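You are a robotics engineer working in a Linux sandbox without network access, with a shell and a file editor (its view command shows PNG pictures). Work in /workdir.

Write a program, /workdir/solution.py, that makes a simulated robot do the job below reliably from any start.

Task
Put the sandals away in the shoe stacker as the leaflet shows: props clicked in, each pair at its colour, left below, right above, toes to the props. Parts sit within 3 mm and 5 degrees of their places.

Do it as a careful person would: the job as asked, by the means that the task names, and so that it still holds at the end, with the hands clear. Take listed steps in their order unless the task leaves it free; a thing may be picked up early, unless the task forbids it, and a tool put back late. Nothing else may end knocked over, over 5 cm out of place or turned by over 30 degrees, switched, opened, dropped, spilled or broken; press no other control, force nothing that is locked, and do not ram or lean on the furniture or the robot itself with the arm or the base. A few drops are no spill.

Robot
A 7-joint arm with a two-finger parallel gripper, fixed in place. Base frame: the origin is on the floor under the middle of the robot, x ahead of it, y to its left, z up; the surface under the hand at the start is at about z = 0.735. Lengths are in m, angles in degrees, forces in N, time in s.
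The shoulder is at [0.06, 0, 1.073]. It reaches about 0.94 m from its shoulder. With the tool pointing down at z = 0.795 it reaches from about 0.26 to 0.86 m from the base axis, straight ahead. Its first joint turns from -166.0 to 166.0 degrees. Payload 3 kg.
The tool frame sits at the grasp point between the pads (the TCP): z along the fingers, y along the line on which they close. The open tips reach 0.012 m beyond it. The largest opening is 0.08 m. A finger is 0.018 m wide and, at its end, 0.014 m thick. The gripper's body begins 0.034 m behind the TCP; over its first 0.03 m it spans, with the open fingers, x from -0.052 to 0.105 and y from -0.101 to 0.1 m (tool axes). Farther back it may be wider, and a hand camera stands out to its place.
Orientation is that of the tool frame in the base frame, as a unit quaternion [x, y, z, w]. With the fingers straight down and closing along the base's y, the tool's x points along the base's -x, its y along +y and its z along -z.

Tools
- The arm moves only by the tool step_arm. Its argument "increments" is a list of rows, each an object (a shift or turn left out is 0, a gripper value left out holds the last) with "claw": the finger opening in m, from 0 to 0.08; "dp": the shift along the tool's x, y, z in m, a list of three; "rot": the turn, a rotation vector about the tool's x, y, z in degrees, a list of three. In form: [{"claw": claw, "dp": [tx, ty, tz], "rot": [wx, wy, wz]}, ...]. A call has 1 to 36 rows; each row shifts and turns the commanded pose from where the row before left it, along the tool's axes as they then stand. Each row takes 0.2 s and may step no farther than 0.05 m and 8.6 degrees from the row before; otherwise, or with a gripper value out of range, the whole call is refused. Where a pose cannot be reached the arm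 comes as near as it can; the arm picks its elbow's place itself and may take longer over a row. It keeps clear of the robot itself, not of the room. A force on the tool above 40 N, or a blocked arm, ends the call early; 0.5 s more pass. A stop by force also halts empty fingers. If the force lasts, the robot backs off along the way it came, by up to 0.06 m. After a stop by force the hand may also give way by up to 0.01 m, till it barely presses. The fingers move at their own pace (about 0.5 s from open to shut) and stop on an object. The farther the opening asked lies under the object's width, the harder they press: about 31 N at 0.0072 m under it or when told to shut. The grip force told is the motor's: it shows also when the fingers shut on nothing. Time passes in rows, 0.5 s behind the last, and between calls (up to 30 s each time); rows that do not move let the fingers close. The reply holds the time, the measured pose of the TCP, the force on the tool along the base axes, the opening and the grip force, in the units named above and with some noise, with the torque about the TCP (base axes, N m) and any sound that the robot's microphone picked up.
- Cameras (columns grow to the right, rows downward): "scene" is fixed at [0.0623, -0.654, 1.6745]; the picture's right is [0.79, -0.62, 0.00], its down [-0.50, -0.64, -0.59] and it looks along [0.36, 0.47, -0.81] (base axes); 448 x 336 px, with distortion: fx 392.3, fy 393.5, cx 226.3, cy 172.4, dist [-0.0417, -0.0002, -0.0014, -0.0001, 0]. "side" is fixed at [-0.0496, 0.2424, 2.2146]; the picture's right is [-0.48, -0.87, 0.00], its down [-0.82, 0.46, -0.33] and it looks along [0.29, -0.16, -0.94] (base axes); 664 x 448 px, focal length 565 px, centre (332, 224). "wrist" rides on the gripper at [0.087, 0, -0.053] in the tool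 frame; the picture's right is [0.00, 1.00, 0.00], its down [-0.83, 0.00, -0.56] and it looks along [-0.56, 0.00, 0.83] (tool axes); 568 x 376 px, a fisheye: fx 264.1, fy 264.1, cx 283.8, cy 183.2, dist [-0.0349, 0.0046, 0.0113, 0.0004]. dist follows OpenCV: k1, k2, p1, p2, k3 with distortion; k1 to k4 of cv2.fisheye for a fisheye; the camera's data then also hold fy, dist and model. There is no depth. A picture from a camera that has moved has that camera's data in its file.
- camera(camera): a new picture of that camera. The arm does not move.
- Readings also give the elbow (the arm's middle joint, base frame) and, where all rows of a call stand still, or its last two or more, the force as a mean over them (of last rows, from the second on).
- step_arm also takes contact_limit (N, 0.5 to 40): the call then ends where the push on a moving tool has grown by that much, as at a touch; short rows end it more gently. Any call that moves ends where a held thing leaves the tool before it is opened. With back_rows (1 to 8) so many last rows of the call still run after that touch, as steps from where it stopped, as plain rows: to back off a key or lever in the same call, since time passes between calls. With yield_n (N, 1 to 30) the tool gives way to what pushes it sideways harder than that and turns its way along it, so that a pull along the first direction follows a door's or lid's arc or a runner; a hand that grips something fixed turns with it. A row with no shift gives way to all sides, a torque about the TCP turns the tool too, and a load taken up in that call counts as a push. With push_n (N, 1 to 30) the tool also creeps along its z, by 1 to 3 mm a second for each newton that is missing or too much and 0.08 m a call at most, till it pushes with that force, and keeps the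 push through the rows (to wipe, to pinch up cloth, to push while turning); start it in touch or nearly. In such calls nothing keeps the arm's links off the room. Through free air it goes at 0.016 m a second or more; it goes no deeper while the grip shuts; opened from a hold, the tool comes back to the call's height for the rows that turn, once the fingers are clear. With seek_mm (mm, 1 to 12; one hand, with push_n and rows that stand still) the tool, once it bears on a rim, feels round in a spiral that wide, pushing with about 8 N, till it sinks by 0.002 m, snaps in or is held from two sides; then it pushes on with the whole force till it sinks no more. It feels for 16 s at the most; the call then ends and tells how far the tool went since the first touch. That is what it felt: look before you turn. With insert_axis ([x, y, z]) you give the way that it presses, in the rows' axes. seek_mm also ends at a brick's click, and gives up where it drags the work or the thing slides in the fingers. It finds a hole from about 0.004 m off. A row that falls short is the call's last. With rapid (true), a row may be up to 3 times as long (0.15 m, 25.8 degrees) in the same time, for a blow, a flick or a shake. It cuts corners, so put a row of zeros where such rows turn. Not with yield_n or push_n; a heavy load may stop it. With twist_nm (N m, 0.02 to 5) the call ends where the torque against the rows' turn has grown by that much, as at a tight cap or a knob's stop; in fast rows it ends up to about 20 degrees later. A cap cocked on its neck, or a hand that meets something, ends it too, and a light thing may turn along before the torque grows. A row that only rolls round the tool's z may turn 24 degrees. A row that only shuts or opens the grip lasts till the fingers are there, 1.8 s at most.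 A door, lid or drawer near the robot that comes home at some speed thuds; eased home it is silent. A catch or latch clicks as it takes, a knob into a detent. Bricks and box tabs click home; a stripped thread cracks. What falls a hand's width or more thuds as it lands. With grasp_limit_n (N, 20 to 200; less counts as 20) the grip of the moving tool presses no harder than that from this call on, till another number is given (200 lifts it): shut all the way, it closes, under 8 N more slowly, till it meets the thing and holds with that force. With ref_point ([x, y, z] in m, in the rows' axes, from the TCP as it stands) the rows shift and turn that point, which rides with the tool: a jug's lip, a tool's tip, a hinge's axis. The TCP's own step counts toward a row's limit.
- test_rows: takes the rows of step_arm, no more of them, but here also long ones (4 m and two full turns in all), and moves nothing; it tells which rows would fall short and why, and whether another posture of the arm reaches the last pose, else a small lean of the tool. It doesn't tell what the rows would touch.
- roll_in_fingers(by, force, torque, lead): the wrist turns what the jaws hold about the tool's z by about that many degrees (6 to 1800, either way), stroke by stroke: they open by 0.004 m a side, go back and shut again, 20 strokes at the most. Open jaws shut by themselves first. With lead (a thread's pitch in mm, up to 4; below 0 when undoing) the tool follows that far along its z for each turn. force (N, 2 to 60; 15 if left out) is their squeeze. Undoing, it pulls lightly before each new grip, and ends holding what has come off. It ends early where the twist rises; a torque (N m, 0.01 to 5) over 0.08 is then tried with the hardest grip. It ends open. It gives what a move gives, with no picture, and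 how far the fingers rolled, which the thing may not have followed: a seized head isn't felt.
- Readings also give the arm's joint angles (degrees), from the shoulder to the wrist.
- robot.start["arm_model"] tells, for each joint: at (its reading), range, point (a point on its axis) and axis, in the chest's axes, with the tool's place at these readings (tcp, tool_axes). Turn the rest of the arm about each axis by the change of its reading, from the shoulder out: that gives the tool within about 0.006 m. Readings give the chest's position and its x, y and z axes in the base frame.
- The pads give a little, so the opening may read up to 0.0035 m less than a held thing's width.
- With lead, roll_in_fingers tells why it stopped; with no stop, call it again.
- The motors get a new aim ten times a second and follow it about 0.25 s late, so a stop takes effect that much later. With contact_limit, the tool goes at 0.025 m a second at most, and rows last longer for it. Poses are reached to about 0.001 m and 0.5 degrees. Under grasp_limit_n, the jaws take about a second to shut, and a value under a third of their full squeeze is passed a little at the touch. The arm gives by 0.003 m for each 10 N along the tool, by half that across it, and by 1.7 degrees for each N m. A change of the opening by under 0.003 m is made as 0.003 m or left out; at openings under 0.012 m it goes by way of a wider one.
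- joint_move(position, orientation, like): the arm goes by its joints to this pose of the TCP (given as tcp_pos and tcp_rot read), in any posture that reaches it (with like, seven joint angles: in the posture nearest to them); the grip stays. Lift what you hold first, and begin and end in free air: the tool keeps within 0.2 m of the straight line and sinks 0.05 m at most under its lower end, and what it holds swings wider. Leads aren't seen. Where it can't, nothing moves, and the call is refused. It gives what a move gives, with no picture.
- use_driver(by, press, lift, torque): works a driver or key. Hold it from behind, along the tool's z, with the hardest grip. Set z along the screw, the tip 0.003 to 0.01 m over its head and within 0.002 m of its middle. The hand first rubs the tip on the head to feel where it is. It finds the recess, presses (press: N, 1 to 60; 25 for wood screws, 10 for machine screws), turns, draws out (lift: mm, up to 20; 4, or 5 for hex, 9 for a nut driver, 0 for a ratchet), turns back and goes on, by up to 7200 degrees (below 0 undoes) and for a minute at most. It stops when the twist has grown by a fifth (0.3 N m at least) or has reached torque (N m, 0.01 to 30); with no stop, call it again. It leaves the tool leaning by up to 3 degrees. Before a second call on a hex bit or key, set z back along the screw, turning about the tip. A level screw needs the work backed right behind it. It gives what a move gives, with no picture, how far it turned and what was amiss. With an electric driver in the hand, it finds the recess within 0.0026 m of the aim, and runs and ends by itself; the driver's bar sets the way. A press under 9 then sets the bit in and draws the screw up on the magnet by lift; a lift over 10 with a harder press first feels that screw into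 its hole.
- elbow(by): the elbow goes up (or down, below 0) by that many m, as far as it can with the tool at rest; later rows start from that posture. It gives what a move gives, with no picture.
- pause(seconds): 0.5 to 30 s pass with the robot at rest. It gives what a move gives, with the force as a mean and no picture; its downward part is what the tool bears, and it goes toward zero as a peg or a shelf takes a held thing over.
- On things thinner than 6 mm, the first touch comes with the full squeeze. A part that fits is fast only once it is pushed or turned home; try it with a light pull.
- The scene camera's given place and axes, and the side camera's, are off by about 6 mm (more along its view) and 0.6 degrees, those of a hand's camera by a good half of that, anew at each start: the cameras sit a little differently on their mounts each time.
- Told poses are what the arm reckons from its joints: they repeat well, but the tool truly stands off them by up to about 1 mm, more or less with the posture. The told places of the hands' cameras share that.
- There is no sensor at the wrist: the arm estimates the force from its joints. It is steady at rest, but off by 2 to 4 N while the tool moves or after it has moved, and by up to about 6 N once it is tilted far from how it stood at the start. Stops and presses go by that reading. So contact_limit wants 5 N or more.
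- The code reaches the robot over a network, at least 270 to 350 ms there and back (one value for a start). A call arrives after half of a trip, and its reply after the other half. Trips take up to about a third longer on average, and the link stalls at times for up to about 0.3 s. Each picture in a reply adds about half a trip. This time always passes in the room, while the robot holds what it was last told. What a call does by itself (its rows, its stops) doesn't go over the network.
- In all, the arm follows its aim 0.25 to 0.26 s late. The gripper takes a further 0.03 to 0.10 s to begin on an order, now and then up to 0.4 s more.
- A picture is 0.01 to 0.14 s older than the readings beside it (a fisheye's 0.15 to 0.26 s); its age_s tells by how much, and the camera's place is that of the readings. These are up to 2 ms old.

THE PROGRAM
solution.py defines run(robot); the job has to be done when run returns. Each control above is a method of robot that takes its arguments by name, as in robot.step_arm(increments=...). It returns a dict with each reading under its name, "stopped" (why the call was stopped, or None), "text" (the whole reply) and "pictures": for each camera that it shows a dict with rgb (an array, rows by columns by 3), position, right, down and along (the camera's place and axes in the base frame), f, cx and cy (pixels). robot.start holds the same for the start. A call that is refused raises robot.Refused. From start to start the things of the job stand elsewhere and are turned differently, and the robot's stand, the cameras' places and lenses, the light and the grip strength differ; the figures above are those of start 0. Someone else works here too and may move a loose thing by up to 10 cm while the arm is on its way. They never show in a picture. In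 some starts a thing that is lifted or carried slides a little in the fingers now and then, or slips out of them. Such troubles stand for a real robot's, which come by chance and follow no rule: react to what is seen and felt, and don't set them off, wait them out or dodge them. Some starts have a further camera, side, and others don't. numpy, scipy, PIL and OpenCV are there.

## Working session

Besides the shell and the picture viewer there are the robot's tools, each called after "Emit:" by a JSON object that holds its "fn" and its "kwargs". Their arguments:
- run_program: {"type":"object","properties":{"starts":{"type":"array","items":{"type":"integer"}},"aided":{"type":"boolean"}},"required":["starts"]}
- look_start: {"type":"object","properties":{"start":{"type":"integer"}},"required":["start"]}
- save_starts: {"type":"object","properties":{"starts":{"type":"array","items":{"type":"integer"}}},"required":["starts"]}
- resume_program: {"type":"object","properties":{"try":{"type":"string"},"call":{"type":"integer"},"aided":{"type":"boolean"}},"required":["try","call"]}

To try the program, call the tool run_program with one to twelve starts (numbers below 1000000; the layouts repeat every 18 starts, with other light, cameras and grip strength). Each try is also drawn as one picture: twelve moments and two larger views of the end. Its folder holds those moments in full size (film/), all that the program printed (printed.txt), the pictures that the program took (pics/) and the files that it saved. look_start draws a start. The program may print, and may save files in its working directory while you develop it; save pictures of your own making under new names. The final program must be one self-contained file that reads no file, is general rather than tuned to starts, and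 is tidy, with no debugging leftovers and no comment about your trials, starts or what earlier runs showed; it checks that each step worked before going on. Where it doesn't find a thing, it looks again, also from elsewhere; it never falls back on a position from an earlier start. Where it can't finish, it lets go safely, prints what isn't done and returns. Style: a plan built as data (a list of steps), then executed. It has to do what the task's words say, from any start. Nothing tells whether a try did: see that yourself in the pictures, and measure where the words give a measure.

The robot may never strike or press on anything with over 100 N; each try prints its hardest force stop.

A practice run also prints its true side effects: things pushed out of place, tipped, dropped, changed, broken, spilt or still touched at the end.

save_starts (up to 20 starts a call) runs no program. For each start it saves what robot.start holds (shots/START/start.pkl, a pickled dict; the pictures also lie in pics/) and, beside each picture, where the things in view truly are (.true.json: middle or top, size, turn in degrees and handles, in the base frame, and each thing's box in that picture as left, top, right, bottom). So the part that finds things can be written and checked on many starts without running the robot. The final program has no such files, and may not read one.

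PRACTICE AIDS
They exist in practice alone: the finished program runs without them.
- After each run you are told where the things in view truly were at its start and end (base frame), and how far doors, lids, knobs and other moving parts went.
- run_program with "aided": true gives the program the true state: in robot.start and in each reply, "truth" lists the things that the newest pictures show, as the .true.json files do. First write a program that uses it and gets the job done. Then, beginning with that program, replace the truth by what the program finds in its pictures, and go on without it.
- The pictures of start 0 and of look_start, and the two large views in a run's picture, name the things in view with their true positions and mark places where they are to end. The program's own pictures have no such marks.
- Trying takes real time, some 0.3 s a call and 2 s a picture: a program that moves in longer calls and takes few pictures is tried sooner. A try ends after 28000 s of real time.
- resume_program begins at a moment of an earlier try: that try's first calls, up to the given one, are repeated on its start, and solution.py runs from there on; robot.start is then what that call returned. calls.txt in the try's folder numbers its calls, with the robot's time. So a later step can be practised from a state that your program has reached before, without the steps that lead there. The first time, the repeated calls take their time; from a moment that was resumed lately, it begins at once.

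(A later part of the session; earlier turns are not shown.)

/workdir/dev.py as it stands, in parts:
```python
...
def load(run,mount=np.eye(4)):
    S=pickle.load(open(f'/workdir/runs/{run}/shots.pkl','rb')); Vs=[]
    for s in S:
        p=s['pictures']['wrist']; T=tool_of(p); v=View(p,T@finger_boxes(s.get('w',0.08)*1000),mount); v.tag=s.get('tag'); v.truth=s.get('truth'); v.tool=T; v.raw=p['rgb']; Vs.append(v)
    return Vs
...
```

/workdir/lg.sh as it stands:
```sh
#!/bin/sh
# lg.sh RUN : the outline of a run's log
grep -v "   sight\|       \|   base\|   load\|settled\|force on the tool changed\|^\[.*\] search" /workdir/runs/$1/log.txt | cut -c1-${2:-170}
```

```bash
cd /workdir; ./lg.sh 014_start51 200 | cut -c1-200 | head -150
```

```text
[  0 p0   0.0] SURVEY
[  4 p1   5.0] find_base True (array([641. ,  96.1, 757.5,   0.2,   0. ,   0. ]), 'err [-5.9  4.1  0.5] yaw 0.2 tilt 0.0/0') 1.5s
[ 28 p9  47.2] calibrate True [-0.86, 1.27, 4.04, -0.21, -0.52, 0.11] [646.1  92.2 759.    0.1   0.    0. ] err [-0.9  0.2  2. ] yaw 0.1 tilt 0.0/0
[ 28 p9  47.2] colours True [102.2 104.2 102.5] {'red': 100, 'yellow': 0, 'blue': -100}
[ 28 p9  47.2] board True [-48.8   0.4 -14.5   0.   -0.    0. ] [183.6 -31.9 -21.6  -5.4   0.1   0.2]
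[ 28 p9  47.2] TILTED blue beach sandal 5 [162.3 343.7   1. ] -45.0 [0.733, 0.786]
[ 28 p9  47.2] STEP prop yellow
[ 28 p9  47.2]  approach prop [-178.6 -135.1  -15.3   89.8    0.2   -0.4] grip [ 0.  0. 52. -0.  0.  0.] 80 strain 0.2
[ 36 p10  90.1]  picked [-0.2 -0.3  0.8  0.3  0.2 -0.2] w 69.5 f 35.0 [  19.   15.  -20.  153.   21.   14. -110.]
[ 41 p12  97.6]  lined up [-0.2  0.5 19.7  0.   0.   0. ] [ 31.  47. -28.  91.  28.  49.  -8.]
[ 43 p12 104.1]    >> step_arm ['heard: snap'] F [-9.9, 1.4, 24.4]
[ 43 p12 104.1]  click True True [ 0.4  0.2 -0.4 -0.1 -0.1  0. ]
[ 47 p13 109.3]  INSPECT prop yellow True [ 0. -0.  0.  0.  0.  0.]
[ 47 p13 109.3] STEP prop red
[ 47 p13 109.3]  approach prop [-178.3  211.8  -14.7  -90.3    0.1    0.6] grip [ 0.  0. 58. -0.  0.  0.] 80 strain 0.1
[ 55 p14 124.6]  picked [ 0.1 -0.5 -0.5  0.   0.1 -0.1] w 69.3 f 35.0 [ 50.  23. -11. 135.  10.  23. -60.]
[ 61 p16 134.0]  lined up [-0.2  0.2 19.3 -0.1  0.1 -0.1] [ 37.  50. -28.  85.  26.  52.   2.]
[ 63 p16 139.7]    >> step_arm ['heard: snap'] F [-7.4, 0.1, 26.1]
[ 63 p16 139.7]  click True True [ 0.6  0.4 -0.2  0.3 -0.2  0.4]
[ 67 p17 144.7]  INSPECT prop red True [0. 0. 0. 0. 0. 0.]
[ 67 p17 144.7] STEP prop blue
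[ 67 p17 144.7]  approach prop [-178.5 -210.6  -15.5   89.8   -0.3    0. ] grip [ 0.  0. 58. -0.  0.  0.] 80 strain 0.1
[ 75 p18 159.9]  picked [-0.7  0.1  0.1  0.1 -0.2 -0. ] w 69.5 f 35.0 [  14.   16.  -26.  150.   22.   17. -122.]
[ 81 p20 169.4]  lined up [-0.2  0.  18.8  0.  -0.   0.2] [ 26.  47. -32.  93.  31.  50. -19.]
[ 83 p20 175.1]    >> step_arm ['heard: snap'] F [-8.5, 0.0, 24.4]
[ 83 p20 175.1]  click True True [ 0.6 -0.2 -0.6  0.3 -0.1 -0.2]
[ 87 p21 180.3]  INSPECT prop blue True [-0.  0.  0.  0.  0.  0.]
[ 87 p21 180.3] STEP left yellow sandal yellow
[ 87 p21 180.3]  approach left yellow sandal [-166.2  358.5  -14.6  -91.5   -0.7   -0.3] grip [-21.    2.2  13.5 180.    0.    0. ] 68 strain 0.1
[ 95 p22 195.6]  picked [ 0.1  0.7 -0.5  0.  -0.   0.3] w 34.4 f 12.9 [ 58.  43. -10. 106.  13.  32. -48.]
[ 96 p22 195.6] DROP left yellow sandal row 7 of 29 [-167.   359.   130.2  -91.9   -0.1    0. ]
[ 97 p22 198.9]    >> step_arm ['heard: thud'] F [0.1, 1.0, -1.5]
[ 97 p22 198.9] TROUBLE <run_path>.Trouble: it slipped out of the fingers [483.2 472.4 902.3  88.2  -0.1   0.1] w 80.0
[101 p22 205.1] SURVEY
[125 p30 243.1] TILTED blue beach sandal 5 [160.  345.8   1. ] -45.0 [0.733, 0.786]
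[125 p30 243.1] STEP left yellow sandal yellow
[125 p30 243.1]  approach left yellow sandal [-168.8  360.3  -16.   -90.6   -0.2   -3.3] grip [36.  0. 19. -0.  0.  0.] 76 strain 9.7
[134 p31 280.0]  picked [ 0.4 -0.1  0.1  0.   0.3  0.1] w 46.4 f 8.0 [   9.   45.   34.  113.  -38.   35. -201.]
[138 p32 293.2] TROUBLE <run_path>.Trouble: there is no room for the hand to put the left yellow sandal in [683.1  90.9 823.1   0.1  -0.3  -0.3] w 45.4
[146 p33 311.8] SURVEY
[170 p41 349.6] TILTED blue beach sandal 5 [160.  346.2   1. ] -45.0 [0.733, 0.786]
[170 p41 349.6] STEP left yellow sandal yellow
[170 p41 349.6]  approach left yellow sandal [-171.8 -174.2  -15.4   90.3   -0.7    0.5] grip [-21.    2.2  15.1 180.  -12.   -0. ] 68 strain 1.4
[178 p42 371.4]  picked [-0.3  0.6  1.2 -0.1  0.1  0.1] w 33.6 f 16.1 [-15.  23.   2. 145.  35.  19.  42.]
[179 p42 371.4] DROP left yellow sandal row 47 of 54 [ -0.   -0.  130.3  -0.   -0.   -0. ]
[181 p42 384.4]    >> step_arm ['heard: thud'] F [-1.4, 0.1, -0.1]
[181 p42 384.4] TROUBLE <run_path>.Trouble: it slipped out of the fingers [624.   93.3 904.1 179.8 -12.1   0.3] w 79.4
[185 p42 390.5] SURVEY
[209 p50 430.1] TILTED blue beach sandal 5 [160. 346.   1.] -45.0 [0.733, 0.786]
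[209 p50 430.1] STEP left yellow sandal yellow
[209 p50 430.1]  approach left yellow sandal [-2.5 -4.1 -0.  -3.7  0.7  0. ] grip [-21.    2.2  13.5  -0.    0.    0. ] 68 strain 0.0
[217 p51 454.6]  picked [ 1.   0.1 -0.4  0.1  0.2 -0.1] w 33.6 f 14.2 [ 10.  34.  -1. 121.   1.  26.  12.]
[222 p53 460.9]  lined up [-0.5 -0.1 10.2 -0.3  0.1  0. ] [  9.  33.  -0. 120.   1.  28.   9.]
[223 p53 463.4]  lowered True [-0.2  0.  -0.7 -0.1 -0.1  0. ]
[227 p54 467.2]  INSPECT left yellow sandal yellow True [-0.8 -0.2 -0.5 -0.1  0.3 -0.3]
[227 p54 467.2] STEP left red sandal red
[227 p54 467.2]  approach left red sandal [  68.1 -356.4  -14.9   94.5   -0.2   -0.7] grip [-21.    2.2  13.5  -0.    0.    0. ] 68 strain 0.5
[235 p55 481.9]  picked [ 0.4 -0.2 -0.2  0.3 -0.2 -0.1] w 34.6 f 13.3 [ -31.   54.    8.   84.  -10.   42. -112.]
[242 p57 494.8]  lined up [-0.   0.3  9.8 -0.   0.1 -0.3] [ 12.  35.   6. 116.  -4.  28.  21.]
[243 p57 496.5]  lowered True [-0.2  0.1 -0.5 -0.   0.1  0.2]
[247 p58 500.4]  INSPECT left red sandal red True [-0.8  0.1  0.   0.1  0.1 -1. ]
[247 p58 500.4] STEP left blue sandal blue
[247 p58 500.4] stopover left blue sandal None 2.2s
[247 p58 500.4] stopover left yellow sandal (array([-21. ,   2.2,  13.5,  -0. ,   0. ,   0. ]), array([-173.3, -174.4,  -14.7,   90.4,    0. ,    0. ])) 3.2s
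[247 p58 500.4]  approach left yellow sandal [-0.8 -0.2 -0.5 -0.3 -0.3 -0.1] grip [-21.    2.2  13.5  -0.    0.    0. ] 68 strain 0.0
[255 p59 521.2]  picked [ 0.6  0.6  0.6  0.  -0.2  0.1] w 34.6 f 13.1 [  6.  34.   3. 121.  -4.  26.  13.]
[256 p59 521.2] DROP left yellow sandal row 8 of 27 [-12.5 -12.7 130.1   6.7   0.   -0.1]
[257 p59 524.7]    >> step_arm ['heard: thud'] F [-1.8, 1.6, -0.4]
[257 p59 524.7] TROUBLE <run_path>.Trouble: it slipped out of the fingers [602.4  63.4 903.7  13.9   0.4   0.1] w 79.8
[261 p59 530.7] SURVEY
[285 p67 567.8] TILTED blue beach sandal 5 [159.8 346.1   1. ] -45.0 [0.733, 0.786]
[285 p67 567.8] STEP left yellow sandal yellow
[288 p68 584.2]  INSPECT left yellow sandal yellow False [-1.8 -1.4 -0.5 -0.1  0.3 -0.6]
[288 p68 584.2]  approach left yellow sandal [-1.8 -1.4 -0.5 -0.6 -0.3 -0.1] grip [-21.    2.2  13.5  -0.    0.    0. ] 68 strain 0.0
[296 p69 596.0]  picked [ 0.2  0.3 -0.3  0.1  0.   0.3] w 34.6 f 13.3 [  7.  34.   2. 121.  -2.  26.  12.]
[305 p71 607.5]  lined up [-0.2 -0.   9.9  0.2  0.1  0. ] [  6.  33.   3. 121.  -1.  27.   9.]
[306 p71 609.5]  lowered True [-0.1 -0.6 -0.  -0.1 -0.3  0. ]
[310 p72 613.4]  INSPECT left yellow sandal yellow True [-0.7 -1.1 -0.3  0.2  0.3 -0.6]
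[310 p72 613.4] STEP left blue sandal blue
[310 p72 613.4] stopover left blue sandal None 1.6s
[310 p72 613.4] stopover left yellow sandal (array([-21. ,   2.2,  13.5,  -0. ,   0. ,   0. ]), array([-173.4, -174.5,  -14.7,   90.4,    0. ,    0. ])) 2.6s
[310 p72 613.4]  approach left yellow sandal [-0.7 -1.1 -0.3 -0.6 -0.3  0.2] grip [-21.    2.2  13.5  -0.    0.    0. ] 68 strain 0.0
[318 p73 631.2]  picked [ 0.4 -0.2 -0.2  0.  -0.   0.4] w 34.6 f 12.5 [  7.  34.   2. 120.  -2.  26.  11.]
[325 p74 644.6] STEP left yellow sandal yellow
[325 p74 644.6]  approach left yellow sandal [-173.7 -174.3  -14.5   90.7    0.4   -0. ] grip [-21.    2.2  13.5  -0.    0.    0. ] 68 strain 0.3
[333 p75 656.7]  picked [-0.4 -0.3 -0.4 -0.3  0.  -0. ] w 34.4 f 15.8 [ -15.   23.    0.  149.   -2.    8. -103.]
[340 p77 668.8]  lined up [-0.  -0.3  9.6  0.2  0.1 -0.4] [  3.  33.   6. 121.  -4.  27.  12.]
[341 p77 670.7]  lowered True [-0.5  0.4 -0.3 -0.2 -0.1 -0.1]
[345 p78 674.7]  INSPECT left yellow sandal yellow True [-1.   0.2 -0.5 -0.2  0.5 -0.8]
[345 p78 674.7] STEP left blue sandal blue
[345 p78 674.7] stopover left blue sandal None 2.0s
[345 p78 674.7] stopover left yellow sandal (array([-21. ,   2.2,  13.5,  -0. ,   0. ,   0. ]), array([-173.4, -174.3,  -14.7,   90.4,    0. ,    0. ])) 4.4s
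[345 p78 674.7]  approach left yellow sandal [-1.   0.2 -0.5 -0.8 -0.5 -0.2] grip [-21.    2.2  13.5  -0.    0.    0. ] 68 strain 0.0
[353 p79 696.0]  picked [-0.1 -0.3  0.5  0.2 -0.2 -0.1] w 34.6 f 11.5 [  5.  34.   4. 121.  -6.  26.  14.]
[360 p80 709.6] STEP left yellow sandal yellow
[360 p80 709.6]  approach left yellow sandal [-173.7 -174.2  -14.4   90.7   -0.1   -0.1] grip [-21.    2.2  13.5  -0.    0.    0. ] 68 strain 0.3
[368 p81 721.6]  picked [-0.5  0.2  0.7  0.1 -0.  -0. ] w 34.4 f 16.6 [ -16.   23.    2.  149.   -2.    8. -103.]
[373 p83 730.7]  lined up [ 0.   0.2 10.3 -0.2  0.1 -0.3] [  3.  32.   6. 121.  -6.  26.  14.]
[374 p83 733.4]  lowered True [-0.2 -0.3 -0.5  0.  -0.   0.2]
[378 p84 737.2]  INSPECT left yellow sandal yellow True [-0.4 -0.3 -0.4  0.   0.2 -0.7]
[378 p84 737.2] STEP left blue sandal blue
[378 p84 737.2] stopover left blue sandal None 2.9s
[378 p84 737.2] stopover left yellow sandal (array([-21. ,   2.2,  13.5,  -0. ,   0. ,   0. ]), array([-173.1, -174.3,  -14.7,   90.3,    0. ,    0. ])) 4.2s
[378 p84 737.2]  approach left yellow sandal [-0.4 -0.3 -0.4 -0.7 -0.2  0. ] grip [-21.    2.2  13.5  -0.    0.    0. ] 68 strain 0.0
[386 p85 759.5]  picked [-0.   0.4 -0.4 -0.1  0.1  0.4] w 35.2 f 14.9 [  4.  34.   5. 120.  -7.  26.  14.]
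[387 p85 759.5] DROP left yellow sandal row 7 of 28 [ -0.1  -0.2 130.3  -0.7  -0.2  -0.1]
[388 p85 762.9]    >> step_arm ['heard: thud'] F [-0.2, 2.1, -1.7]
[388 p85 762.9] TROUBLE <run_path>.Trouble: it slipped out of the fingers [614.3  79.7 902.4   5.8  -0.1  -0.3] w 79.2
[392 p85 768.9] SURVEY
[416 p93 805.5] TILTED blue beach sandal 5 [159.8 346.2   1. ] -45.0 [0.733, 0.786]
[416 p93 805.5] STEP left yellow sandal yellow
[419 p94 821.9]  INSPECT left yellow sandal yellow True [-0.2 -0.1 -0.5 -0.   0.6 -2.1]
[419 p94 821.9] END cpu 151
```

```bash
cd /workdir; ls shots/15 shots/15/pics; python3 - <<'E'
import json,glob,numpy as np
for k in range(18):
    things={}
    for f in glob.glob(f'shots/{k}/pics/*.true.json'):
        J=json.load(open(f))
        L=J if isinstance(J,list) else J.get('things',J)
        for t in L: things[t['name'],tuple(t['centre'])]=t
    far=[(t['name'],t['centre'],t['yaw'],t['tilt'],round(float(np.hypot(t['centre'][0]-0.06,t['centre'][1])),3)) for t in things.values() if np.hypot(t['centre'][0]-0.06,t['centre'][1])>0.72 and 'leaf' not in t['name']]
    b=[t for t in things.values() if t['name']=='stacker base'][0]
    print(k,b['centre'],b['yaw'],len(things),far)
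E
```

```text
shots/15:
pics
start.pkl

shots/15/pics:
000_scene.json
000_scene.png
000_scene.true.json
000_side.json
000_side.png
000_side.true.json
000_wrist.json
000_wrist.png
000_wrist.true.json
0 [0.497, -0.008, 0.763] -90.0 15 []
1 [0.357, 0.416, 0.763] -45.0 15 [('blue beach sandal', [0.22, 0.709, 0.763], -126.0, 0, 0.727)]
2 [0.497, -0.008, 0.763] -90.0 15 []
3 [0.392, 0.452, 0.763] -45.0 15 [('blue beach sandal', [0.185, 0.751, 0.763], -43.0, 0, 0.761)]
4 [0.428, 0.487, 0.763] -45.0 14 [('red beach sandal', [0.732, 0.302, 0.763], -136.0, 0, 0.737), ('blue beach sandal', [0.22, 0.786, 0.763], -43.0, 0, 0.802)]Traceback (most recent call last):
  File "<stdin>", line 9, in <module>
IndexError: list index out of range
```

```bash
cd /workdir; python3 - <<'E'
import pickle,numpy as np
np.set_printoptions(precision=4,suppress=True,linewidth=200)
for k in (0,15,4):
    s=pickle.load(open(f'shots/{k}/start.pkl','rb'))
    print(k,s['chest position'],s['tcp_pos'],s['joint angles']); m=s['arm_model']
    for key in m: print('  ',key,np.array(m[key]).tolist())
E
```

```text
0 [-0.0, 0.0002, 1.073] [0.497, -0.16, 1.0678] [11.1, -15.9, -29.7, 134.2, -9.0, 60.0, -13.1]
   at [11.15, -15.85, -29.65, 134.21, -9.01, 60.03, -13.06]
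   range [[-164.0, 164.0], [-99.0, 99.0], [-164.0, 164.0], [6.0, 174.0], [-164.0, 164.0], [-33.0, 179.0], [-209.0, 119.0]]
   point [[0.06, 0.0, 0.0], [0.06, 0.0, 0.0], [-0.0247, -0.0167, 0.304], [0.0509, -0.0434, 0.3236], [0.4115, -0.1401, 0.2019], [0.4115, -0.1401, 0.2019], [0.4971, -0.16, 0.0948]]
   axis [[0.0, 0.0, 1.0], [-0.1933, 0.9811, 0.0], [-0.268, -0.0528, 0.962], [0.2989, 0.9447, 0.1351], [0.8434, -0.1953, -0.5006], [0.2253, 0.9743, -0.0004], [-0.0013, -0.0001, -1.0]]
   slides [False, False, False, False, False, False, False]
   tcp [0.497, -0.16, -0.0052]
   tool_axes [[-1.0, -0.0006, 0.0013], [-0.0006, 1.0, -0.0001], [-0.0013, -0.0001, -1.0]]
15 [-0.0001, -0.0001, 1.0729] [0.3769, 0.414, 1.0499] [51.8, -3.2, 0.8, 125.6, 0.0, 57.5, 52.5]
   at [51.76, -3.19, 0.8, 125.64, 0.03, 57.45, 52.53]
   range [[-164.0, 164.0], [-99.0, 99.0], [-164.0, 164.0], [6.0, 174.0], [-164.0, 164.0], [-33.0, 179.0], [-209.0, 119.0]]
   point [[0.06, 0.0, 0.0], [0.06, 0.0, 0.0], [0.0491, -0.0138, 0.3155], [0.0992, 0.0516, 0.3201], [0.3232, 0.344, 0.1837], [0.3232, 0.344, 0.1837], [0.3768, 0.414, 0.0769]]
   axis [[0.0, 0.0, 1.0], [-0.7855, 0.6189, 0.0], [-0.0345, -0.0437, 0.9985], [-0.794, 0.6079, -0.0008], [0.5133, 0.6698, -0.5365], [-0.7939, 0.6081, -0.0003], [0.0013, 0.0013, -1.0]]
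   slides [False, False, False, False, False, False, False]
   tcp [0.3769, 0.4141, -0.0231]
   tool_axes [[-1.0, -0.0003, -0.0013], [-0.0003, 1.0, 0.0013], [0.0013, 0.0013, -1.0]]
4 [0.0, 0.0001, 1.0729] [0.4015, 0.3311, 1.0118] [44.0, -7.9, 0.1, 137.1, 0.0, 50.9, 44.1]
   at [44.0, -7.93, 0.13, 137.08, 0.05, 50.93, 44.12]
   range [[-164.0, 164.0], [-99.0, 99.0], [-164.0, 164.0], [6.0, 174.0], [-164.0, 164.0], [-33.0, 179.0], [-209.0, 119.0]]
   point [[0.06, 0.0, 0.0], [0.06, 0.0, 0.0], [0.0286, -0.0303, 0.313], [0.0873, 0.0266, 0.3244], [0.3385, 0.2702, 0.1459], [0.3385, 0.2702, 0.1459], [0.4015, 0.3313, 0.0388]]
   axis [[0.0, 0.0, 1.0], [-0.6946, 0.7194, 0.0], [-0.0993, -0.0959, 0.9904], [-0.6962, 0.7178, -0.0003], [0.5568, 0.5398, -0.6313], [-0.6958, 0.7182, 0.0003], [-0.0012, -0.0007, -1.0]]
   slides [False, False, False, False, False, False, False]
   tcp [0.4014, 0.3313, -0.0612]
   tool_axes [[-1.0, 0.0005, 0.0012], [0.0005, 1.0, -0.0007], [-0.0012, -0.0007, -1.0]]
```

```bash
cd /workdir; python3 - <<'E'
import json,glob,numpy as np
for k in range(18):
    things={}
    for f in glob.glob(f'shots/{k}/pics/*.true.json'):
        J=json.load(open(f))
        L=J if isinstance(J,list) else J.get('things',J)
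        for t in L: things[t['name'],tuple(t['centre'])]=t
    far=[(t['name'][:6],t['centre'],t['yaw'],t['tilt'],round(float(np.hypot(t['centre'][0]-0.06,t['centre'][1])),3)) for t in things.values() if np.hypot(t['centre'][0]-0.06,t['centre'][1])>0.72 and 'leaf' not in t['name']]
    b=[t for t in things.values() if t['name']=='stacker base']
    print(k,b and (b[0]['centre'],b[0]['yaw']),len(things),far)
E
```

```text
0 ([0.497, -0.008, 0.763], -90.0) 15 []
1 ([0.357, 0.416, 0.763], -45.0) 15 [('blue b', [0.22, 0.709, 0.763], -126.0, 0, 0.727)]
2 ([0.497, -0.008, 0.763], -90.0) 15 []
3 ([0.392, 0.452, 0.763], -45.0) 15 [('blue b', [0.185, 0.751, 0.763], -43.0, 0, 0.761)]
4 ([0.428, 0.487, 0.763], -45.0) 14 [('red be', [0.732, 0.302, 0.763], -136.0, 0, 0.737), ('blue b', [0.22, 0.786, 0.763], -43.0, 0, 0.802)]
5 [] 12 []
6 ([0.547, 0.092, 0.763], -90.0) 14 []
7 ([0.547, 0.092, 0.763], -90.0) 15 []
8 ([0.463, 0.523, 0.763], -45.0) 14 [('red be', [0.762, 0.316, 0.763], 139.0, 0, 0.77), ('red be', [0.175, 0.741, 0.763], -42.0, 0, 0.75), ('blue b', [0.256, 0.821, 0.763], -43.0, 0, 0.844)]
9 ([0.392, 0.452, 0.763], -45.0) 14 [('blue b', [0.185, 0.751, 0.763], -43.0, 0, 0.761)]
10 ([0.357, 0.487, 0.763], -45.0) 15 [('blue b', [0.222, 0.845, 0.759], -23.0, 5, 0.86)]
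11 ([0.547, 0.042, 0.763], -90.0) 15 [('blue b', [0.735, 0.381, 0.759], 155.0, 4, 0.775)]
12 ([0.392, 0.523, 0.763], -45.0) 14 [('red be', [0.723, 0.338, 0.763], -167.0, 0, 0.744), ('red be', [0.104, 0.741, 0.763], -42.0, 0, 0.742), ('blue b', [0.185, 0.821, 0.763], -43.0, 0, 0.83)]
13 ([0.392, 0.452, 0.763], -45.0) 14 [('blue b', [0.185, 0.751, 0.763], -43.0, 0, 0.761)]
14 ([0.392, 0.523, 0.763], -45.0) 14 [('red be', [0.104, 0.741, 0.763], -42.0, 0, 0.742), ('blue b', [0.256, 0.812, 0.763], -136.0, 0, 0.835)]
15 [] 12 [('blue b', [0.808, 0.436, 0.76], -45.0, 5, 0.866)]
16 ([0.428, 0.346, 0.763], -45.0) 15 [('red be', [0.793, 0.084, 0.763], 92.0, 0, 0.738)]
17 ([0.428, 0.416, 0.763], -45.0) 14 [('red be', [0.78, 0.165, 0.763], 123.0, 0, 0.739), ('blue b', [0.299, 0.773, 0.76], -168.0, 4, 0.809)]
```

View /workdir/shots/15/pics/000_side.png

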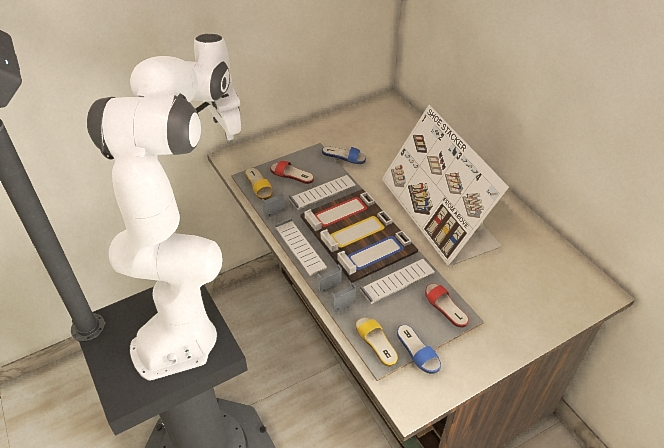

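```bash
cd /workdir; for r in 39 48; do echo == $r; grep -n "DROP\|TROUBLE\|MISSING\|END" runs/014_start$r/log.txt | cut -c1-170; done
```

```text
== 39
27:[ 37 p10  95.6] DROP prop row 12 of 21 [-27.8 -62.4  67.2 -41.6  -0.2   0. ]
28:[ 38 p10  99.9] TROUBLE <run_path>.Trouble: it slipped out of the fingers [422.6 409.2 876.4  10.4  -0.6   0.1] w 79.6
110:[138 p31 303.2] DROP left yellow sandal row 8 of 31 [-182.1  325.4  124.8 -112.5    0.7   -1.4]
112:[139 p31 306.8] TROUBLE <run_path>.Trouble: it slipped out of the fingers [ 43.6 578.2 897.4 119.2 -12.3   1.4] w 79.9
141:[177 p40 385.2] DROP left yellow sandal row 30 of 49 [-51.9  74.6 125.3  82.4  -0.1  -1.3]
142:[178 p40 393.5] TROUBLE <run_path>.Trouble: it slipped out of the fingers [292.2 491.  903.1 120.3  -0.1  -1.2] w 79.9
229:[290 p63 617.6] DROP deck row 16 of 24 [-55.5  10.2 106.4 -30.    8.6   0. ]
230:[291 p63 622.8] TROUBLE <run_path>.Trouble: it slipped out of the fingers [340.9 420.5 874.2  21.4   9.4  -0.1] w 79.9
261:[328 p72 714.3] DROP deck row 12 of 18 [-176.6  150.4   96.5  -90.    -0.    -0. ]
262:[329 p72 718.4] TROUBLE <run_path>.Trouble: it slipped out of the fingers [151.2 444.3 870.5 135.2 -12.    0.1] w 79.9
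295:[369 p82 812.6] DROP deck row 18 of 20 [  2.9  -0.  103.4  -0.   12.8   0. ]
296:[370 p82 818.1] TROUBLE <run_path>.Trouble: it slipped out of the fingers [366.  425.  851.   44.7  13.    0.2] w 79.9
323:[413 p95 918.5]       left yellow sandal MISSING
331:[413 p95 918.5] TROUBLE <run_path>.Trouble: no left yellow sandal is to be seen [ 67.1 691.8 997.2 114.8 -21.9  -0. ] w 66.1
359:[453 p108 1019.9]       left yellow sandal MISSING
367:[453 p108 1019.9] TROUBLE <run_path>.Trouble: no left yellow sandal is to be seen [ 66.3 689.9 999.7 114.9 -21.8   0.1] w 66.1
368:[454 p108 1030.0] END cpu 270
== 48
79:[ 95 p22 195.8] DROP left yellow sandal row 22 of 29 [ -0.    0.  130.9  -0.   -0.   -0. ]
81:[ 96 p22 202.8] TROUBLE <run_path>.Trouble: it slipped out of the fingers [ 376.8  506.8  902.2 -135.3   -0.6   -0.1] w 79.9
109:[133 p31 276.4] DROP left yellow sandal row 11 of 14 [ 0.  -0.  84.1  0.   0.  -0. ]
111:[134 p31 280.7] TROUBLE <run_path>.Trouble: it slipped out of the fingers [375.1 507.8 836.2  44.4   0.1  -0.4] w 80.1
142:[174 p41 354.4] DROP left yellow sandal row 13 of 15 [ 0.  -0.  62.1  0.  -0.  -0. ]
144:[175 p41 358.7] TROUBLE <run_path>.Trouble: it slipped out of the fingers [376.8 508.7 817.8  44.6  -0.   -0.1] w 80.1
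218:[267 p61 547.2] TROUBLE <run_path>.Trouble: the fingers met something at the deck [227.2 434.9 764.3 134.7   0.2   0.2] w 66.0
246:[301 p70 615.4] DROP deck row 38 of 50 [-44.1 -16.5 106.1 -59.2  10.    0. ]
247:[303 p70 625.8] TROUBLE <run_path>.Trouble: it slipped out of the fingers [361.  485.3 874.9 172.5 -10.2   0. ] w 80.1
276:[340 p79 708.0] DROP deck row 25 of 27 [  2.9   0.  102.1  -0.   12.8  -0. ]
277:[341 p79 714.9] TROUBLE <run_path>.Trouble: it slipped out of the fingers [383.2 510.6 857.6  44.7  12.4   0.2] w 80.1
304:[384 p92 811.5]       left yellow sandal MISSING
312:[384 p92 811.5] TROUBLE <run_path>.Trouble: no left yellow sandal is to be seen [ 66.4 695.8 997.9 115.2 -22.   -0.2] w 66.0
340:[424 p105 913.6]       left yellow sandal MISSING
348:[424 p105 913.6] TROUBLE <run_path>.Trouble: no left yellow sandal is to be seen [ 66.8 695.  999.7 114.8 -21.8  -0.2] w 66.0
376:[464 p118 998.7]       left yellow sandal MISSING
384:[464 p118 998.7] TROUBLE <run_path>.Trouble: no left yellow sandal is to be seen [ 67.2 696.1 999.  114.8 -21.8   0. ] w 66.0
412:[504 p131 1076.8]       left yellow sandal MISSING
420:[504 p131 1076.8] TROUBLE <run_path>.Trouble: no left yellow sandal is to be seen [ 66.8 696.1 999.6 114.7 -21.9   0.2] w 66.0
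421:[505 p131 1087.4] END cpu 267
```

```bash
cd /workdir; sed -n 296,331p runs/014_start39/log.txt | cut -c1-190; sed -n 210,219p runs/014_start48/log.txt | cut -c1-190
```

```text
[370 p82 818.1] TROUBLE <run_path>.Trouble: it slipped out of the fingers [366.  425.  851.   44.7  13.    0.2] w 79.9
[374 p82 825.0] SURVEY
[398 p90 863.0]    base (array([-0.3, -0.1, -0.2, -0. , -0.1,  0. ]), 'err [-2.2 -1.2  0.7] yaw -0.1 tilt 0.1/0') share 0.66 n 9303
[398 p90 863.0]    sight left blue sandal share 0.87 n 895 merit 0.84 moved [-0.3 -0.  -0.1 -0.4 -0.3  0. ] 
[398 p90 863.0]    sight left red sandal share 0.88 n 881 merit 0.81 moved [-0.1 -0.1  0.1  0.2  0.1 -0. ] 
[398 p90 863.0]    sight left yellow sandal share 0.28 n 989 merit 0.23 moved [ 0.9 -1.8 -1.6  1.  -0.5  0.1] 
[398 p90 863.0]    sight deck share 0.98 n 988 merit 0.96 moved [ 0.   0.   0.1 -0.   0.1 -0. ] 
[398 p90 863.0]    sight right red sandal share 0.92 n 455 merit 0.86 moved [-0.1 -0.   0.1  0.1  0.1 -0. ] 
[398 p90 863.0]    sight right blue sandal share 0.98 n 494 merit 0.90 moved [ 0.3 -0.1  0.3  0.1 -0.2  0. ] 
[398 p90 863.0]    sight deck share 0.95 n 1479 merit 0.96 moved [-0.   0.1  0.2 -0.   0.1 -0. ] 
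[398 p90 863.0]    sight right yellow sandal share 0.87 n 308 merit 0.81 moved [ 0.2  0.1  0.2  0.1 -0.1  0. ] 
[398 p90 863.0] search True 10 24.3s
[413 p95 918.5]    base (array([-0. , -0. , -0.2,  0. , -0.1,  0. ]), 'truth: not in view') share 0.69 n 11306
[413 p95 918.5]    sight left blue sandal share 0.88 n 1166 merit 0.85 moved [-0.3 -0.  -0.1 -0.6 -0.3  0.1] 
[413 p95 918.5]    sight left red sandal share 0.89 n 1157 merit 0.82 moved [-0.1 -0.   0.1  0.2  0.1 -0. ] 
[413 p95 918.5]    sight deck share 0.98 n 1576 merit 0.97 moved [-0.  -0.   0.1 -0.  -0.1  0. ] 
[413 p95 918.5]    sight right blue sandal share 0.97 n 793 merit 0.90 moved [-0.   0.   0.1  0.1  0.  -0. ] 
[413 p95 918.5]    sight right red sandal share 0.92 n 750 merit 0.85 moved [-0.   0.   0.  -0.2  0.   0. ] 
[413 p95 918.5]    sight deck share 0.95 n 2252 merit 0.96 moved [ 0.  -0.1 -0.1  0.  -0.   0. ] 
[413 p95 918.5]    sight right yellow sandal share 0.91 n 588 merit 0.85 moved [ 0.1 -0.2  0.3 -0.1 -0.1  0. ] 
[413 p95 918.5] search True 11 29.4s
[413 p95 918.5]       prop (array([101.,  -0.,   0.,  -0.,   0.,   0.]), 'seated', 'err [-1.  -0.6  0.4] yaw -0.1 tilt 0.0/0')
[413 p95 918.5]       prop (array([101., 100.,   0.,  -0.,   0.,   0.]), 'seated', 'err [-1.6 -0.3  0.4] yaw -0.1 tilt 0.0/0')
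[413 p95 918.5]       prop (array([ 101., -100.,    0.,   -0.,    0.,    0.]), 'seated', 'err [-1.1 -0.2  0.4] yaw -0.1 tilt 0.0/0')
[413 p95 918.5]       deck (array([-169.2,  139.5,  -14.3,  -86.5,   -0.2,    0.6]), '', 'err [ 0.8 -1.1  1. ] yaw -0.5 tilt 0.6/0')
[413 p95 918.5]       deck (array([  -1.4, -216.1,  -14.7,   -0. ,   -0.1,    0.1]), '', 'err [-1.1 -0.9  0.6] yaw -0.1 tilt 0.2/0')
[413 p95 918.5]       deck (array([-18.6,  -0.8,  43.3,   0.6,  10.3,   0.1]), '', 'err [-20.6  -1.1  -2.6] yaw -0.5 tilt 10.3/10')
[413 p95 918.5]       left yellow sandal MISSING
[413 p95 918.5]       right yellow sandal (array([-157.8, -358. ,  -14.5,   84.3,   -0.5,    1.1]), '', 'err [-0.5  0.9  0.2] yaw 0.3 tilt 1.2/0')
[413 p95 918.5]       left red sandal (array([ -1. , 100.2,  -0.1,  -0.6,   0.3,  -0.2]), 'seated', 'err [-1.1 -0.6  0.6] yaw 0.3 tilt 0.4/0')
[413 p95 918.5]       right red sandal (array([-57.3, 389. , -14.5,  86.5,  -0.4,   0.8]), '', 'err [-0.9  0.8  0.2] yaw 0.5 tilt 0.9/0')
[413 p95 918.5]       left blue sandal (array([  0.8, -99.7,   0.1,   0.1,  -0.1,   0.3]), 'seated', 'err [-0.8 -1.2  0.8] yaw 0.1 tilt 0.3/0')
[413 p95 918.5]       right blue sandal (array([ -51.2, -357.8,  -14.4,   91.1,   -0.2,   -0.9]), '', 'err [-0.3  1.2  0.3] yaw -0.0 tilt 0.9/0')
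[413 p95 918.5] TILTED stacker deck 10 [ 0.1  0.5 56.1] -44.0 [0.784, 0.845]
[413 p95 918.5] STEP left yellow sandal yellow
[413 p95 918.5] TROUBLE <run_path>.Trouble: no left yellow sandal is to be seen [ 67.1 691.8 997.2 114.8 -21.9  -0. ] w 66.1
[260 p60 530.8]    base (array([-0.3,  0. , -0.3,  0.1, -0.2,  0.1]), 'err [-0.8 -0.6  1.4] yaw -0.3 tilt 0.2/0') share 0.87 n 864
[260 p60 530.8]    sight left blue sandal share 0.86 n 106 merit 0.83 moved [-1.  -0.1  0.7 -0.1  0.7 -0. ] err [-0.6 -0.3  1.8] yaw -0.3 tilt 0.9/0
[260 p60 530.8]  INSPECT left blue sandal blue True [-1.  -0.1  0.7 -0.1  0.7 -0. ]
[260 p60 530.8] STEP deck yellow
[260 p60 530.8]  approach deck [-179.1   40.2  -14.1  -89.7   -0.2    0.5] grip [-15.    0.   13.2 180.    0.    0. ] 66 strain 11.4
[263 p61 539.7]    sight deck share 0.98 n 250 merit 0.94 moved [-0.3  0.3 -0.5 -0.5 -0.1  0. ] err [0.1 0.2 1.6] yaw -0.0 tilt 0.1/0
[263 p61 539.7]    sight deck share 0.91 n 158 merit 0.81 moved [ 0.6 -0.4 -0.   0.1  0.1 -0.1] err [ 0.5 -0.5  1.3] yaw -0.1 tilt 0.3/0
[267 p61 547.2]    >> step_arm ['stopped in row 10: the force on the tool changed by as much as was asked; the commanded pose now lies on the r'] F [-1.2, 1.1, 0.4]
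[267 p61 547.2] TROUBLE <run_path>.Trouble: the fingers met something at the deck [227.2 434.9 764.3 134.7   0.2   0.2] w 66.0
[268 p61 550.0] SURVEY
```

```bash
cd /workdir; for r in runs/014_* runs/013_* runs/012_*; do grep -h "TILTED" $r/log.txt | sed 's/^\[[^]]*\] TILTED//' | awk -v r=${r#runs/} '{k=$1$2$3$4; if(!(k in s)){s[k]=1; print r,$0}}' ; done | grep -v "sandal [45] " | cut -c1-120; cat runs/014_start37/calls.txt | head -5; grep -n "DROP\|TROUBLE\|stopover\|END" runs/014_start37/log.txt | cut -c1-150 | head -30
```

```text
014_start36  deck prop 90 [ -11.4 -140.8    7.1] 4.0 [0.757, 0.773]
014_start36  deck prop 24 [-47.1 317.2 232.1] -91.0 [0.952, 1.029]
014_start36  deck prop 90 [-93.1 271.2   5.1] -144.0 [0.743, 0.783]
014_start36  deck prop 90 [-93.  271.1   5.1] -144.0 [0.743, 0.783]
014_start37  yellow beach sandal 11 [-87.6  78.6  45.1] 80.0 [0.768, 0.838]
014_start38  deck prop 93 [ 54.1 193.5   4.1] -177.0 [0.752, 0.772]
014_start38  deck prop 90 [ 19.1 223.6   2.1] -156.0 [0.752, 0.768]
014_start38  red beach sandal 7 [  59.3 -263.9   12.1] -78.0 [0.74, 0.799]
014_start39  stacker deck 6 [-69.2   3.3  34.1] -88.0 [0.77, 0.813]
014_start39  stacker deck 10 [ 0.1  0.5 56.1] -44.0 [0.784, 0.845]
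014_start40  deck prop 90 [ 57.7 203.   29.2] -30.0 [0.752, 0.822]
014_start40  deck prop 90 [-32.5 282.2  11.2] 146.0 [0.743, 0.796]
014_start40  deck prop 90 [-38.2 293.6  -6.8] 151.0 [0.743, 0.759]
014_start40  deck prop 90 [-38.1 293.5  -6.8] 151.0 [0.743, 0.759]
014_start40  deck prop 90 [-38.3 293.5  -6.8] 151.0 [0.743, 0.759]
014_start40  deck prop 90 [-38.4 293.7  -6.8] 151.0 [0.743, 0.759]
014_start41  blue beach sandal 8 [ 50.  248.2  12.8] 66.0 [0.74, 0.803]
014_start41  stacker deck 10 [  0.7 -97.8  56.8] -91.0 [0.784, 0.845]
014_start46  deck prop 90 [-180.8 -133.7   -6.9] 122.0 [0.743, 0.759]
014_start46  stacker deck 37 [-55.9  -4.   43.1] -78.0 [0.757, 0.845]
014_start46  stacker deck 16 [ -0.9 112.   59.1] -44.0 [0.777, 0.858]
014_start48  stacker deck 9 [-62.1  12.5  32.3] 64.0 [0.77, 0.811]
014_start48  stacker deck 17 [ 1.6  1.6 58.3] -48.0 [0.777, 0.856]
014_start50  stacker deck 5 [-53.8   9.6  42.2] -74.0 [0.779, 0.821]
014_start50  stacker deck 47 [-48.9 -51.9  27.2] -45.0 [0.757, 0.814]
014_start50  stacker deck 47 [-49.  -52.   27.2] -45.0 [0.757, 0.814]
1 1.6 s step_arm
2 1.9 s test_rows
3 7.8 s step_arm
4 8.2 s camera
5 10.6 s test_rows
82:[ 97 p23 197.7] DROP left yellow sandal row 25 of 27 [-0.   0.  64.8  0.  -0.   0. ]
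83:[ 98 p23 205.2] TROUBLE <run_path>.Trouble: it slipped out of the fingers [ 340.9  403.   816.3 -135.8   -0.3   -0. ] w 79.9
133:[162 p38 333.9] TROUBLE <run_path>.Trouble: there is no room for the hand to put the left blue sandal in [421.1 339.7 818.2  45.  -11.8   0.2] w 3
167:[201 p48 419.1] DROP deck row 11 of 24 [-116.9   23.4  105.1  -59.7    4.1    0.1]
168:[202 p48 423.1] TROUBLE <run_path>.Trouble: it slipped out of the fingers [251.3 358.7 875.1 170.9  -5.    0.3] w 79.9
193:[230 p56 468.2] stopover deck None 0.2s
194:[230 p56 468.2] stopover left yellow sandal (array([-21. ,   2.2,  13.5,  -0. ,   0. ,   0. ]), array([-176.3,  252.2,  -14.4,   90.5,    0. ,    
218:[263 p62 555.1] stopover deck None 0.2s
219:[263 p62 555.1] stopover left yellow sandal (array([-21. ,   2.2,  13.5,  -0. ,   0. ,   0. ]), array([-176.3,  252. ,  -14.4,   90.5,    0. ,    
232:[287 p65 596.4] DROP left yellow sandal row 9 of 26 [-146.5  214.5  123.1   76.1    0.    -0.1]
234:[288 p65 600.1] TROUBLE <run_path>.Trouble: it slipped out of the fingers [131.1 440.9 893.6 113.8  -0.1   0.1] w 79.9
276:[335 p77 687.7] stopover deck None 0.3s
277:[335 p77 687.7] stopover left yellow sandal (array([-21. ,   2.2,  13.5,  -0. ,   0. ,   0. ]), array([-176.5,  251.9,  -14.4,   90.5,    0. ,    
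290:[359 p80 735.5] DROP left yellow sandal row 16 of 26 [-50.2  79.9 123.3  27.5   0.   -0.1]
291:[360 p80 740.7] TROUBLE <run_path>.Trouble: it slipped out of the fingers [277.3 412.1 895.   65.1   0.    0. ] w 79.9
322:[397 p89 810.1] DROP left yellow sandal row 17 of 19 [ 0.  -0.  61.5  0.  -0.  -0. ]
324:[398 p89 815.7] TROUBLE <run_path>.Trouble: it slipped out of the fingers [339.7 401.2 816.3  44.8   0.    0. ] w 79.9
352:[429 p98 877.9] END cpu 186
```

```bash
cd /workdir; grep -h "REGROUP" runs/01[34]_*/log.txt | wc -l; for r in runs/01[34]_*; do awk -v r=${r#runs/} '/ picked/{h=1} /INSPECT|TROUBLE|STEP/{h=0} /REGROUP/{print r,(h?"LOAD":"empty"),$0}' $r/log.txt; done | cut -c1-150; ./lg.sh 014_start44 190 | grep -n -B6 -A6 "REGROUP" | head -60
```

```text
17
013_start20 empty [ 58 p17 130.6] REGROUP [ 76.1  53.3 -78.6 129.2  64.2  60.  -42.4]
013_start20 empty [210 p52 417.8] REGROUP [ -49.   -21.    73.3  173.7   58.1   23.  -123. ]
013_start20 LOAD [235 p55 458.4] REGROUP [-153.1   -8.1  161.9  161.2   37.8   -1.8 -208.4]
013_start20 empty [341 p79 663.7] REGROUP [ -99.9    4.5   88.9  147.6 -149.3   -3.3  -41.8]
013_start21 empty [256 p59 470.4] REGROUP [ 73.2  28.8 -55.3 100.8  13.8  82.8 -31.9]
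013_start23 empty [204 p44 358.1] REGROUP [-77.4  11.   76.3 163.9  37.1 -15.2 -42.3]
013_start24 empty [137 p32 263.4] REGROUP [ -59.2   16.6   50.5  147.3  -44.    13.5 -149.1]
013_start24 empty [219 p48 416.5] REGROUP [103.   23.1 -84.2 148.   47.6  25.2 -21.2]
013_start25 empty [ 22 p7  35.5] REGROUP [ 36.8  12.7 -60.2 117.4   2.4  76.4 -25.4]
013_start25 empty [218 p47 396.9] REGROUP [-38.6  -6.7  54.6 160.8   9.1  11.7   7.9]
013_start27 empty [137 p31 253.3] REGROUP [ -12.8   39.7   57.5  121.7  -48.6   45.9 -150.4]
013_start29 empty [247 p55 464.9] REGROUP [  81.1    3.8  -87.6  157.4  -63.3   -7.  -121.2]
014_start36 LOAD [ 93 p25 246.9] REGROUP [ 43.4  53.2 -61.  128.6 -60.3  27.  -36. ]
014_start38 empty [251 p55 548.8] REGROUP [ 33.4  22.6 -56.8 128.2  27.2  42.4   8.8]
014_start38 empty [516 p113 1025.2] REGROUP [ 94.6  31.3 -98.4 160.4  72.7  31.3 -68.2]
014_start44 LOAD [199 p45 401.4] REGROUP [74.6 76.1 -9.1 45.1 44.5 51.6 89.9]
014_start46 empty [524 p119 1130.7] REGROUP [ 68.7  35.  -55.8 128.6  42.1  41.3  23.2]
49-[189 p44 375.6] STEP left blue sandal blue
50-[189 p44 375.6] stopover left blue sandal (array([ 36. ,   0. ,  21.9,  -0. , -30. ,   0. ]), array([-174.3,  274.8,  -14.4,   89.7,    0. ,    0. ])) 7.5s
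51-[189 p44 375.6]  approach left blue sandal [ 66.1 356.1 -14.8 -88.3  -0.3   2.5] grip [ 36.    0.   21.9  -0.  -30.    0. ] 76 strain 8.8
52-[197 p45 401.4]  picked [-0.1  0.9 -0.2  0.2  0.2 -0.1] w 46.1 f 7.9 [75. 76. -9. 45. 44. 52. 90.]
53-[198 p45 401.4]    test: (row 8: the arm is stretched; short by 0.013 m and 11.0 degrees; another posture of the ar
54-[199 p45 401.4]    test: (row 8: joint 7 at its end (1 is at the shoulder); short by 0.02 m and 15.0 degrees; anoth
55:[199 p45 401.4] REGROUP [74.6 76.1 -9.1 45.1 44.5 51.6 89.9]
56-[199 p45 401.4] DROP left blue sandal row 25 of 27 [-233.4  -10.4  285.3 -110.5   30.2   -0.2]
57-[200 p45 409.0]    >> step_arm ['heard: thud, thud'] F [0.4, -0.1, -0.5]
58-[200 p45 409.0] TROUBLE <run_path>.Trouble: it slipped out of the fingers [ 315.3  333.7 1081.6  -65.3    0.3   -0.1] w 80.0
59-[201 p45 410.9]    >> pause ['heard: thud'] F [0.4, -0.2, -0.5]
60-[204 p45 414.9] SURVEY
61-[243 p58 490.6] STEP left blue sandal blue
```

```bash
cd /workdir; ./lg.sh 014_start36 170 | sed -n 5,62p
```

```text
[ 28 p9  45.2] board True [-48.9   0.2 -14.6   0.   -0.1   0. ] [194.2  19.1 -22.1  -1.5   0.    0.1]
[ 43 p14 100.2] STEP prop yellow
[ 43 p14 100.2]  approach prop [-178.6 -135.4  -14.7  -90.3    0.2    0.2] grip [  0.   0.  52.  -0. -12.   0.] 80 strain 1.5
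[ 51 p15 146.1]  picked [-0.5  0.5 -0.4 -0.   0.2  0. ] w 69.5 f 35.9 [ -6.   5. -20. 166.  43.  19.  22.]
[ 53 p15 150.4]    >> step_arm ['stopped in row 15: the held thing left the tool; the commanded pose is now the measured one'] F [-1.8, -0.9, 0.1]
[ 54 p15 152.2] TROUBLE <run_path>.Trouble: it slipped out of the fingers [508.8 -52.6 877.  -28.6 -12.4  -0.3] w 0.0
[ 58 p15 158.8] SURVEY
[ 82 p23 195.7] TILTED deck prop 90 [ -11.4 -140.8    7.1] 4.0 [0.757, 0.773]
[ 82 p23 195.7] STEP prop yellow
[ 82 p23 195.7] stopover prop (array([  8.,   0.,  57.,  -0., -68.,   0.]), array([  51.1, -274.8,  -14.9,   90. ,    0. ,    0.1])) 4.0s
[ 82 p23 195.7]  approach prop [ -15.1 -104.4    8.    94.    89.5   -0.1] grip [  8.   0.  57.  -0. -68.   0.] 80 strain 0.8
[ 90 p24 241.4]  picked [-0.1  0.1  0.2 -0.1  0.1  0.2] w 69.5 f 36.1 [ -21.   25.   -4.  134.   37.   37. -152.]
[ 93 p25 246.9] REGROUP [ 43.4  53.2 -61.  128.6 -60.3  27.  -36. ]
[ 99 p25 263.5] STEP prop yellow
[ 99 p25 263.5]  approach prop [  48.5 -273.5  -15.    89.7    0.4   -0.1] grip [ 0.  0. 52. -0.  0.  0.] 80 strain 0.0
[107 p26 277.1]  picked [ 0.1 -0.4 -0.   0.1 -0.  -0.3] w 69.5 f 36.1 [ -53.   32.   21.  123.  -23.   29. -104.]
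[115 p28 288.3]  lined up [-0.2  0.3 19.1 -0.2 -0.   0.2] [-17.  23.  15. 130. -12.  29.   8.]
[117 p28 294.0]    >> step_arm ['heard: snap'] F [-11.0, 0.4, 24.6]
[117 p28 294.0]  click True True [ 0.4 -0.1 -0.1  0.1 -0.1  0.1]
[121 p29 298.7]  INSPECT prop yellow True [ 0.  0.  0.  0.  0. -0.]
[121 p29 298.7] STEP prop red
[121 p29 298.7]  approach prop [-179.2  211.9  -14.4  -90.7   -0.3    0.1] grip [  0.   0.  58.  -0. -12.   0.] 80 strain 0.8
[129 p30 314.3]  picked [ 0.4 -0.1  0.2  0.  -0.3  0.1] w 69.6 f 36.2 [ 11.   9.  36. 163.  73.   3.  63.]
[135 p32 323.3]  lined up [-3.7  0.3 18.1  0.1  0.3 -0.1] [ -8.  27.  18. 118.  -9.  48.  16.]
[137 p32 329.0]    >> step_arm ['heard: snap'] F [-5.1, -0.7, 25.7]
[137 p32 329.0]  click True True [ 0.4  0.2 -0.6  0.1 -0.2 -0.1]
[141 p33 333.8]  INSPECT prop red True [ 0. -0.  0.  0.  0.  0.]
[141 p33 333.8] STEP prop blue
[141 p33 333.8]  approach prop [-179.5 -210.6  -15.    89.6   -0.2    0.1] grip [ 0.  0. 58. -0.  0.  0.] 80 strain 0.5
[149 p34 348.4]  picked [ 0.1 -0.3  0.1  0.  -0.5  0.3] w 69.5 f 35.9 [ -28.    6.  -10.  166.   11.    8. -139.]
[150 p34 348.4] DROP prop row 19 of 21 [ 101.  -100.    67.1   -0.    -0.     0. ]
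[151 p34 354.1] TROUBLE <run_path>.Trouble: it slipped out of the fingers [ 596.8 -108.7  865.8    0.3    0.3   -0.2] w 80.0
[155 p34 360.8] SURVEY
[160 p35 369.5]    >> step_arm ['heard: thud'] F [-0.4, -1.4, 0.6]
[194 p47 448.1] TILTED deck prop 24 [-47.1 317.2 232.1] -91.0 [0.952, 1.029]
[194 p47 448.1] TILTED deck prop 90 [-93.1 271.2   5.1] -144.0 [0.743, 0.783]
[194 p47 448.1] STEP prop blue
[194 p47 448.1] TROUBLE <run_path>.Trouble: no prop is to be seen [436.8 391.3 997.9  69.8 -21.9   0.2] w 76.0
[195 p47 479.7] SURVEY
[234 p60 570.3] TILTED deck prop 90 [-93.  271.1   5.1] -144.0 [0.743, 0.783]
[234 p60 570.3] STEP prop blue
[234 p60 570.3] TROUBLE <run_path>.Trouble: no prop is to be seen [436.5 391.9 997.7  70.2 -22.2  -0.1] w 76.0
[235 p60 601.9] SURVEY
[274 p73 693.4] TILTED deck prop 90 [-93.  271.2   5.1] -144.0 [0.743, 0.783]
[274 p73 693.4] STEP prop blue
[274 p73 693.4] TROUBLE <run_path>.Trouble: no prop is to be seen [436.  391.  999.5  69.9 -21.8   0. ] w 76.0
[275 p73 724.9] SURVEY
[299 p81 761.2] TILTED deck prop 90 [-93.1 271.1   5.1] -144.0 [0.743, 0.783]
[299 p81 761.2] STEP prop blue
[299 p81 761.2] stopover prop None 0.1s
[299 p81 761.2] stopover deck None 1.2s
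[299 p81 761.2] stopover right red sandal (array([-21. ,  -2.2,  13.5, 180. ,   0. ,   0. ]), array([ 25.9, 400.2, -14.3,  -0. ,  -0.1,   0. ])) 2.7s
[299 p81 761.2]  approach right red sandal [ -7.  338.9 -14.5 -86.7   0.2   0.1] grip [-21.   -2.2  13.5 180.    0.    0. ] 68 strain 0.1
[307 p82 801.9]  picked [-0.2 -0.4  0.1 -0.   0.  -0.1] w 33.7 f 14.4 [ 24.  35.  14. 124. -20.  24. -39.]
[314 p83 814.0] STEP prop blue
[314 p83 814.0] stopover prop None 0.1s
[314 p83 814.0] stopover deck None 1.8s
[314 p83 814.0] stopover left yellow sandal (array([-53. ,   2.2,  15.1, 180. , -12. ,  -0. ]), array([-174.2, -174.8,  -14.6,   90. ,    0. ,    0.1])) 2.0s
```

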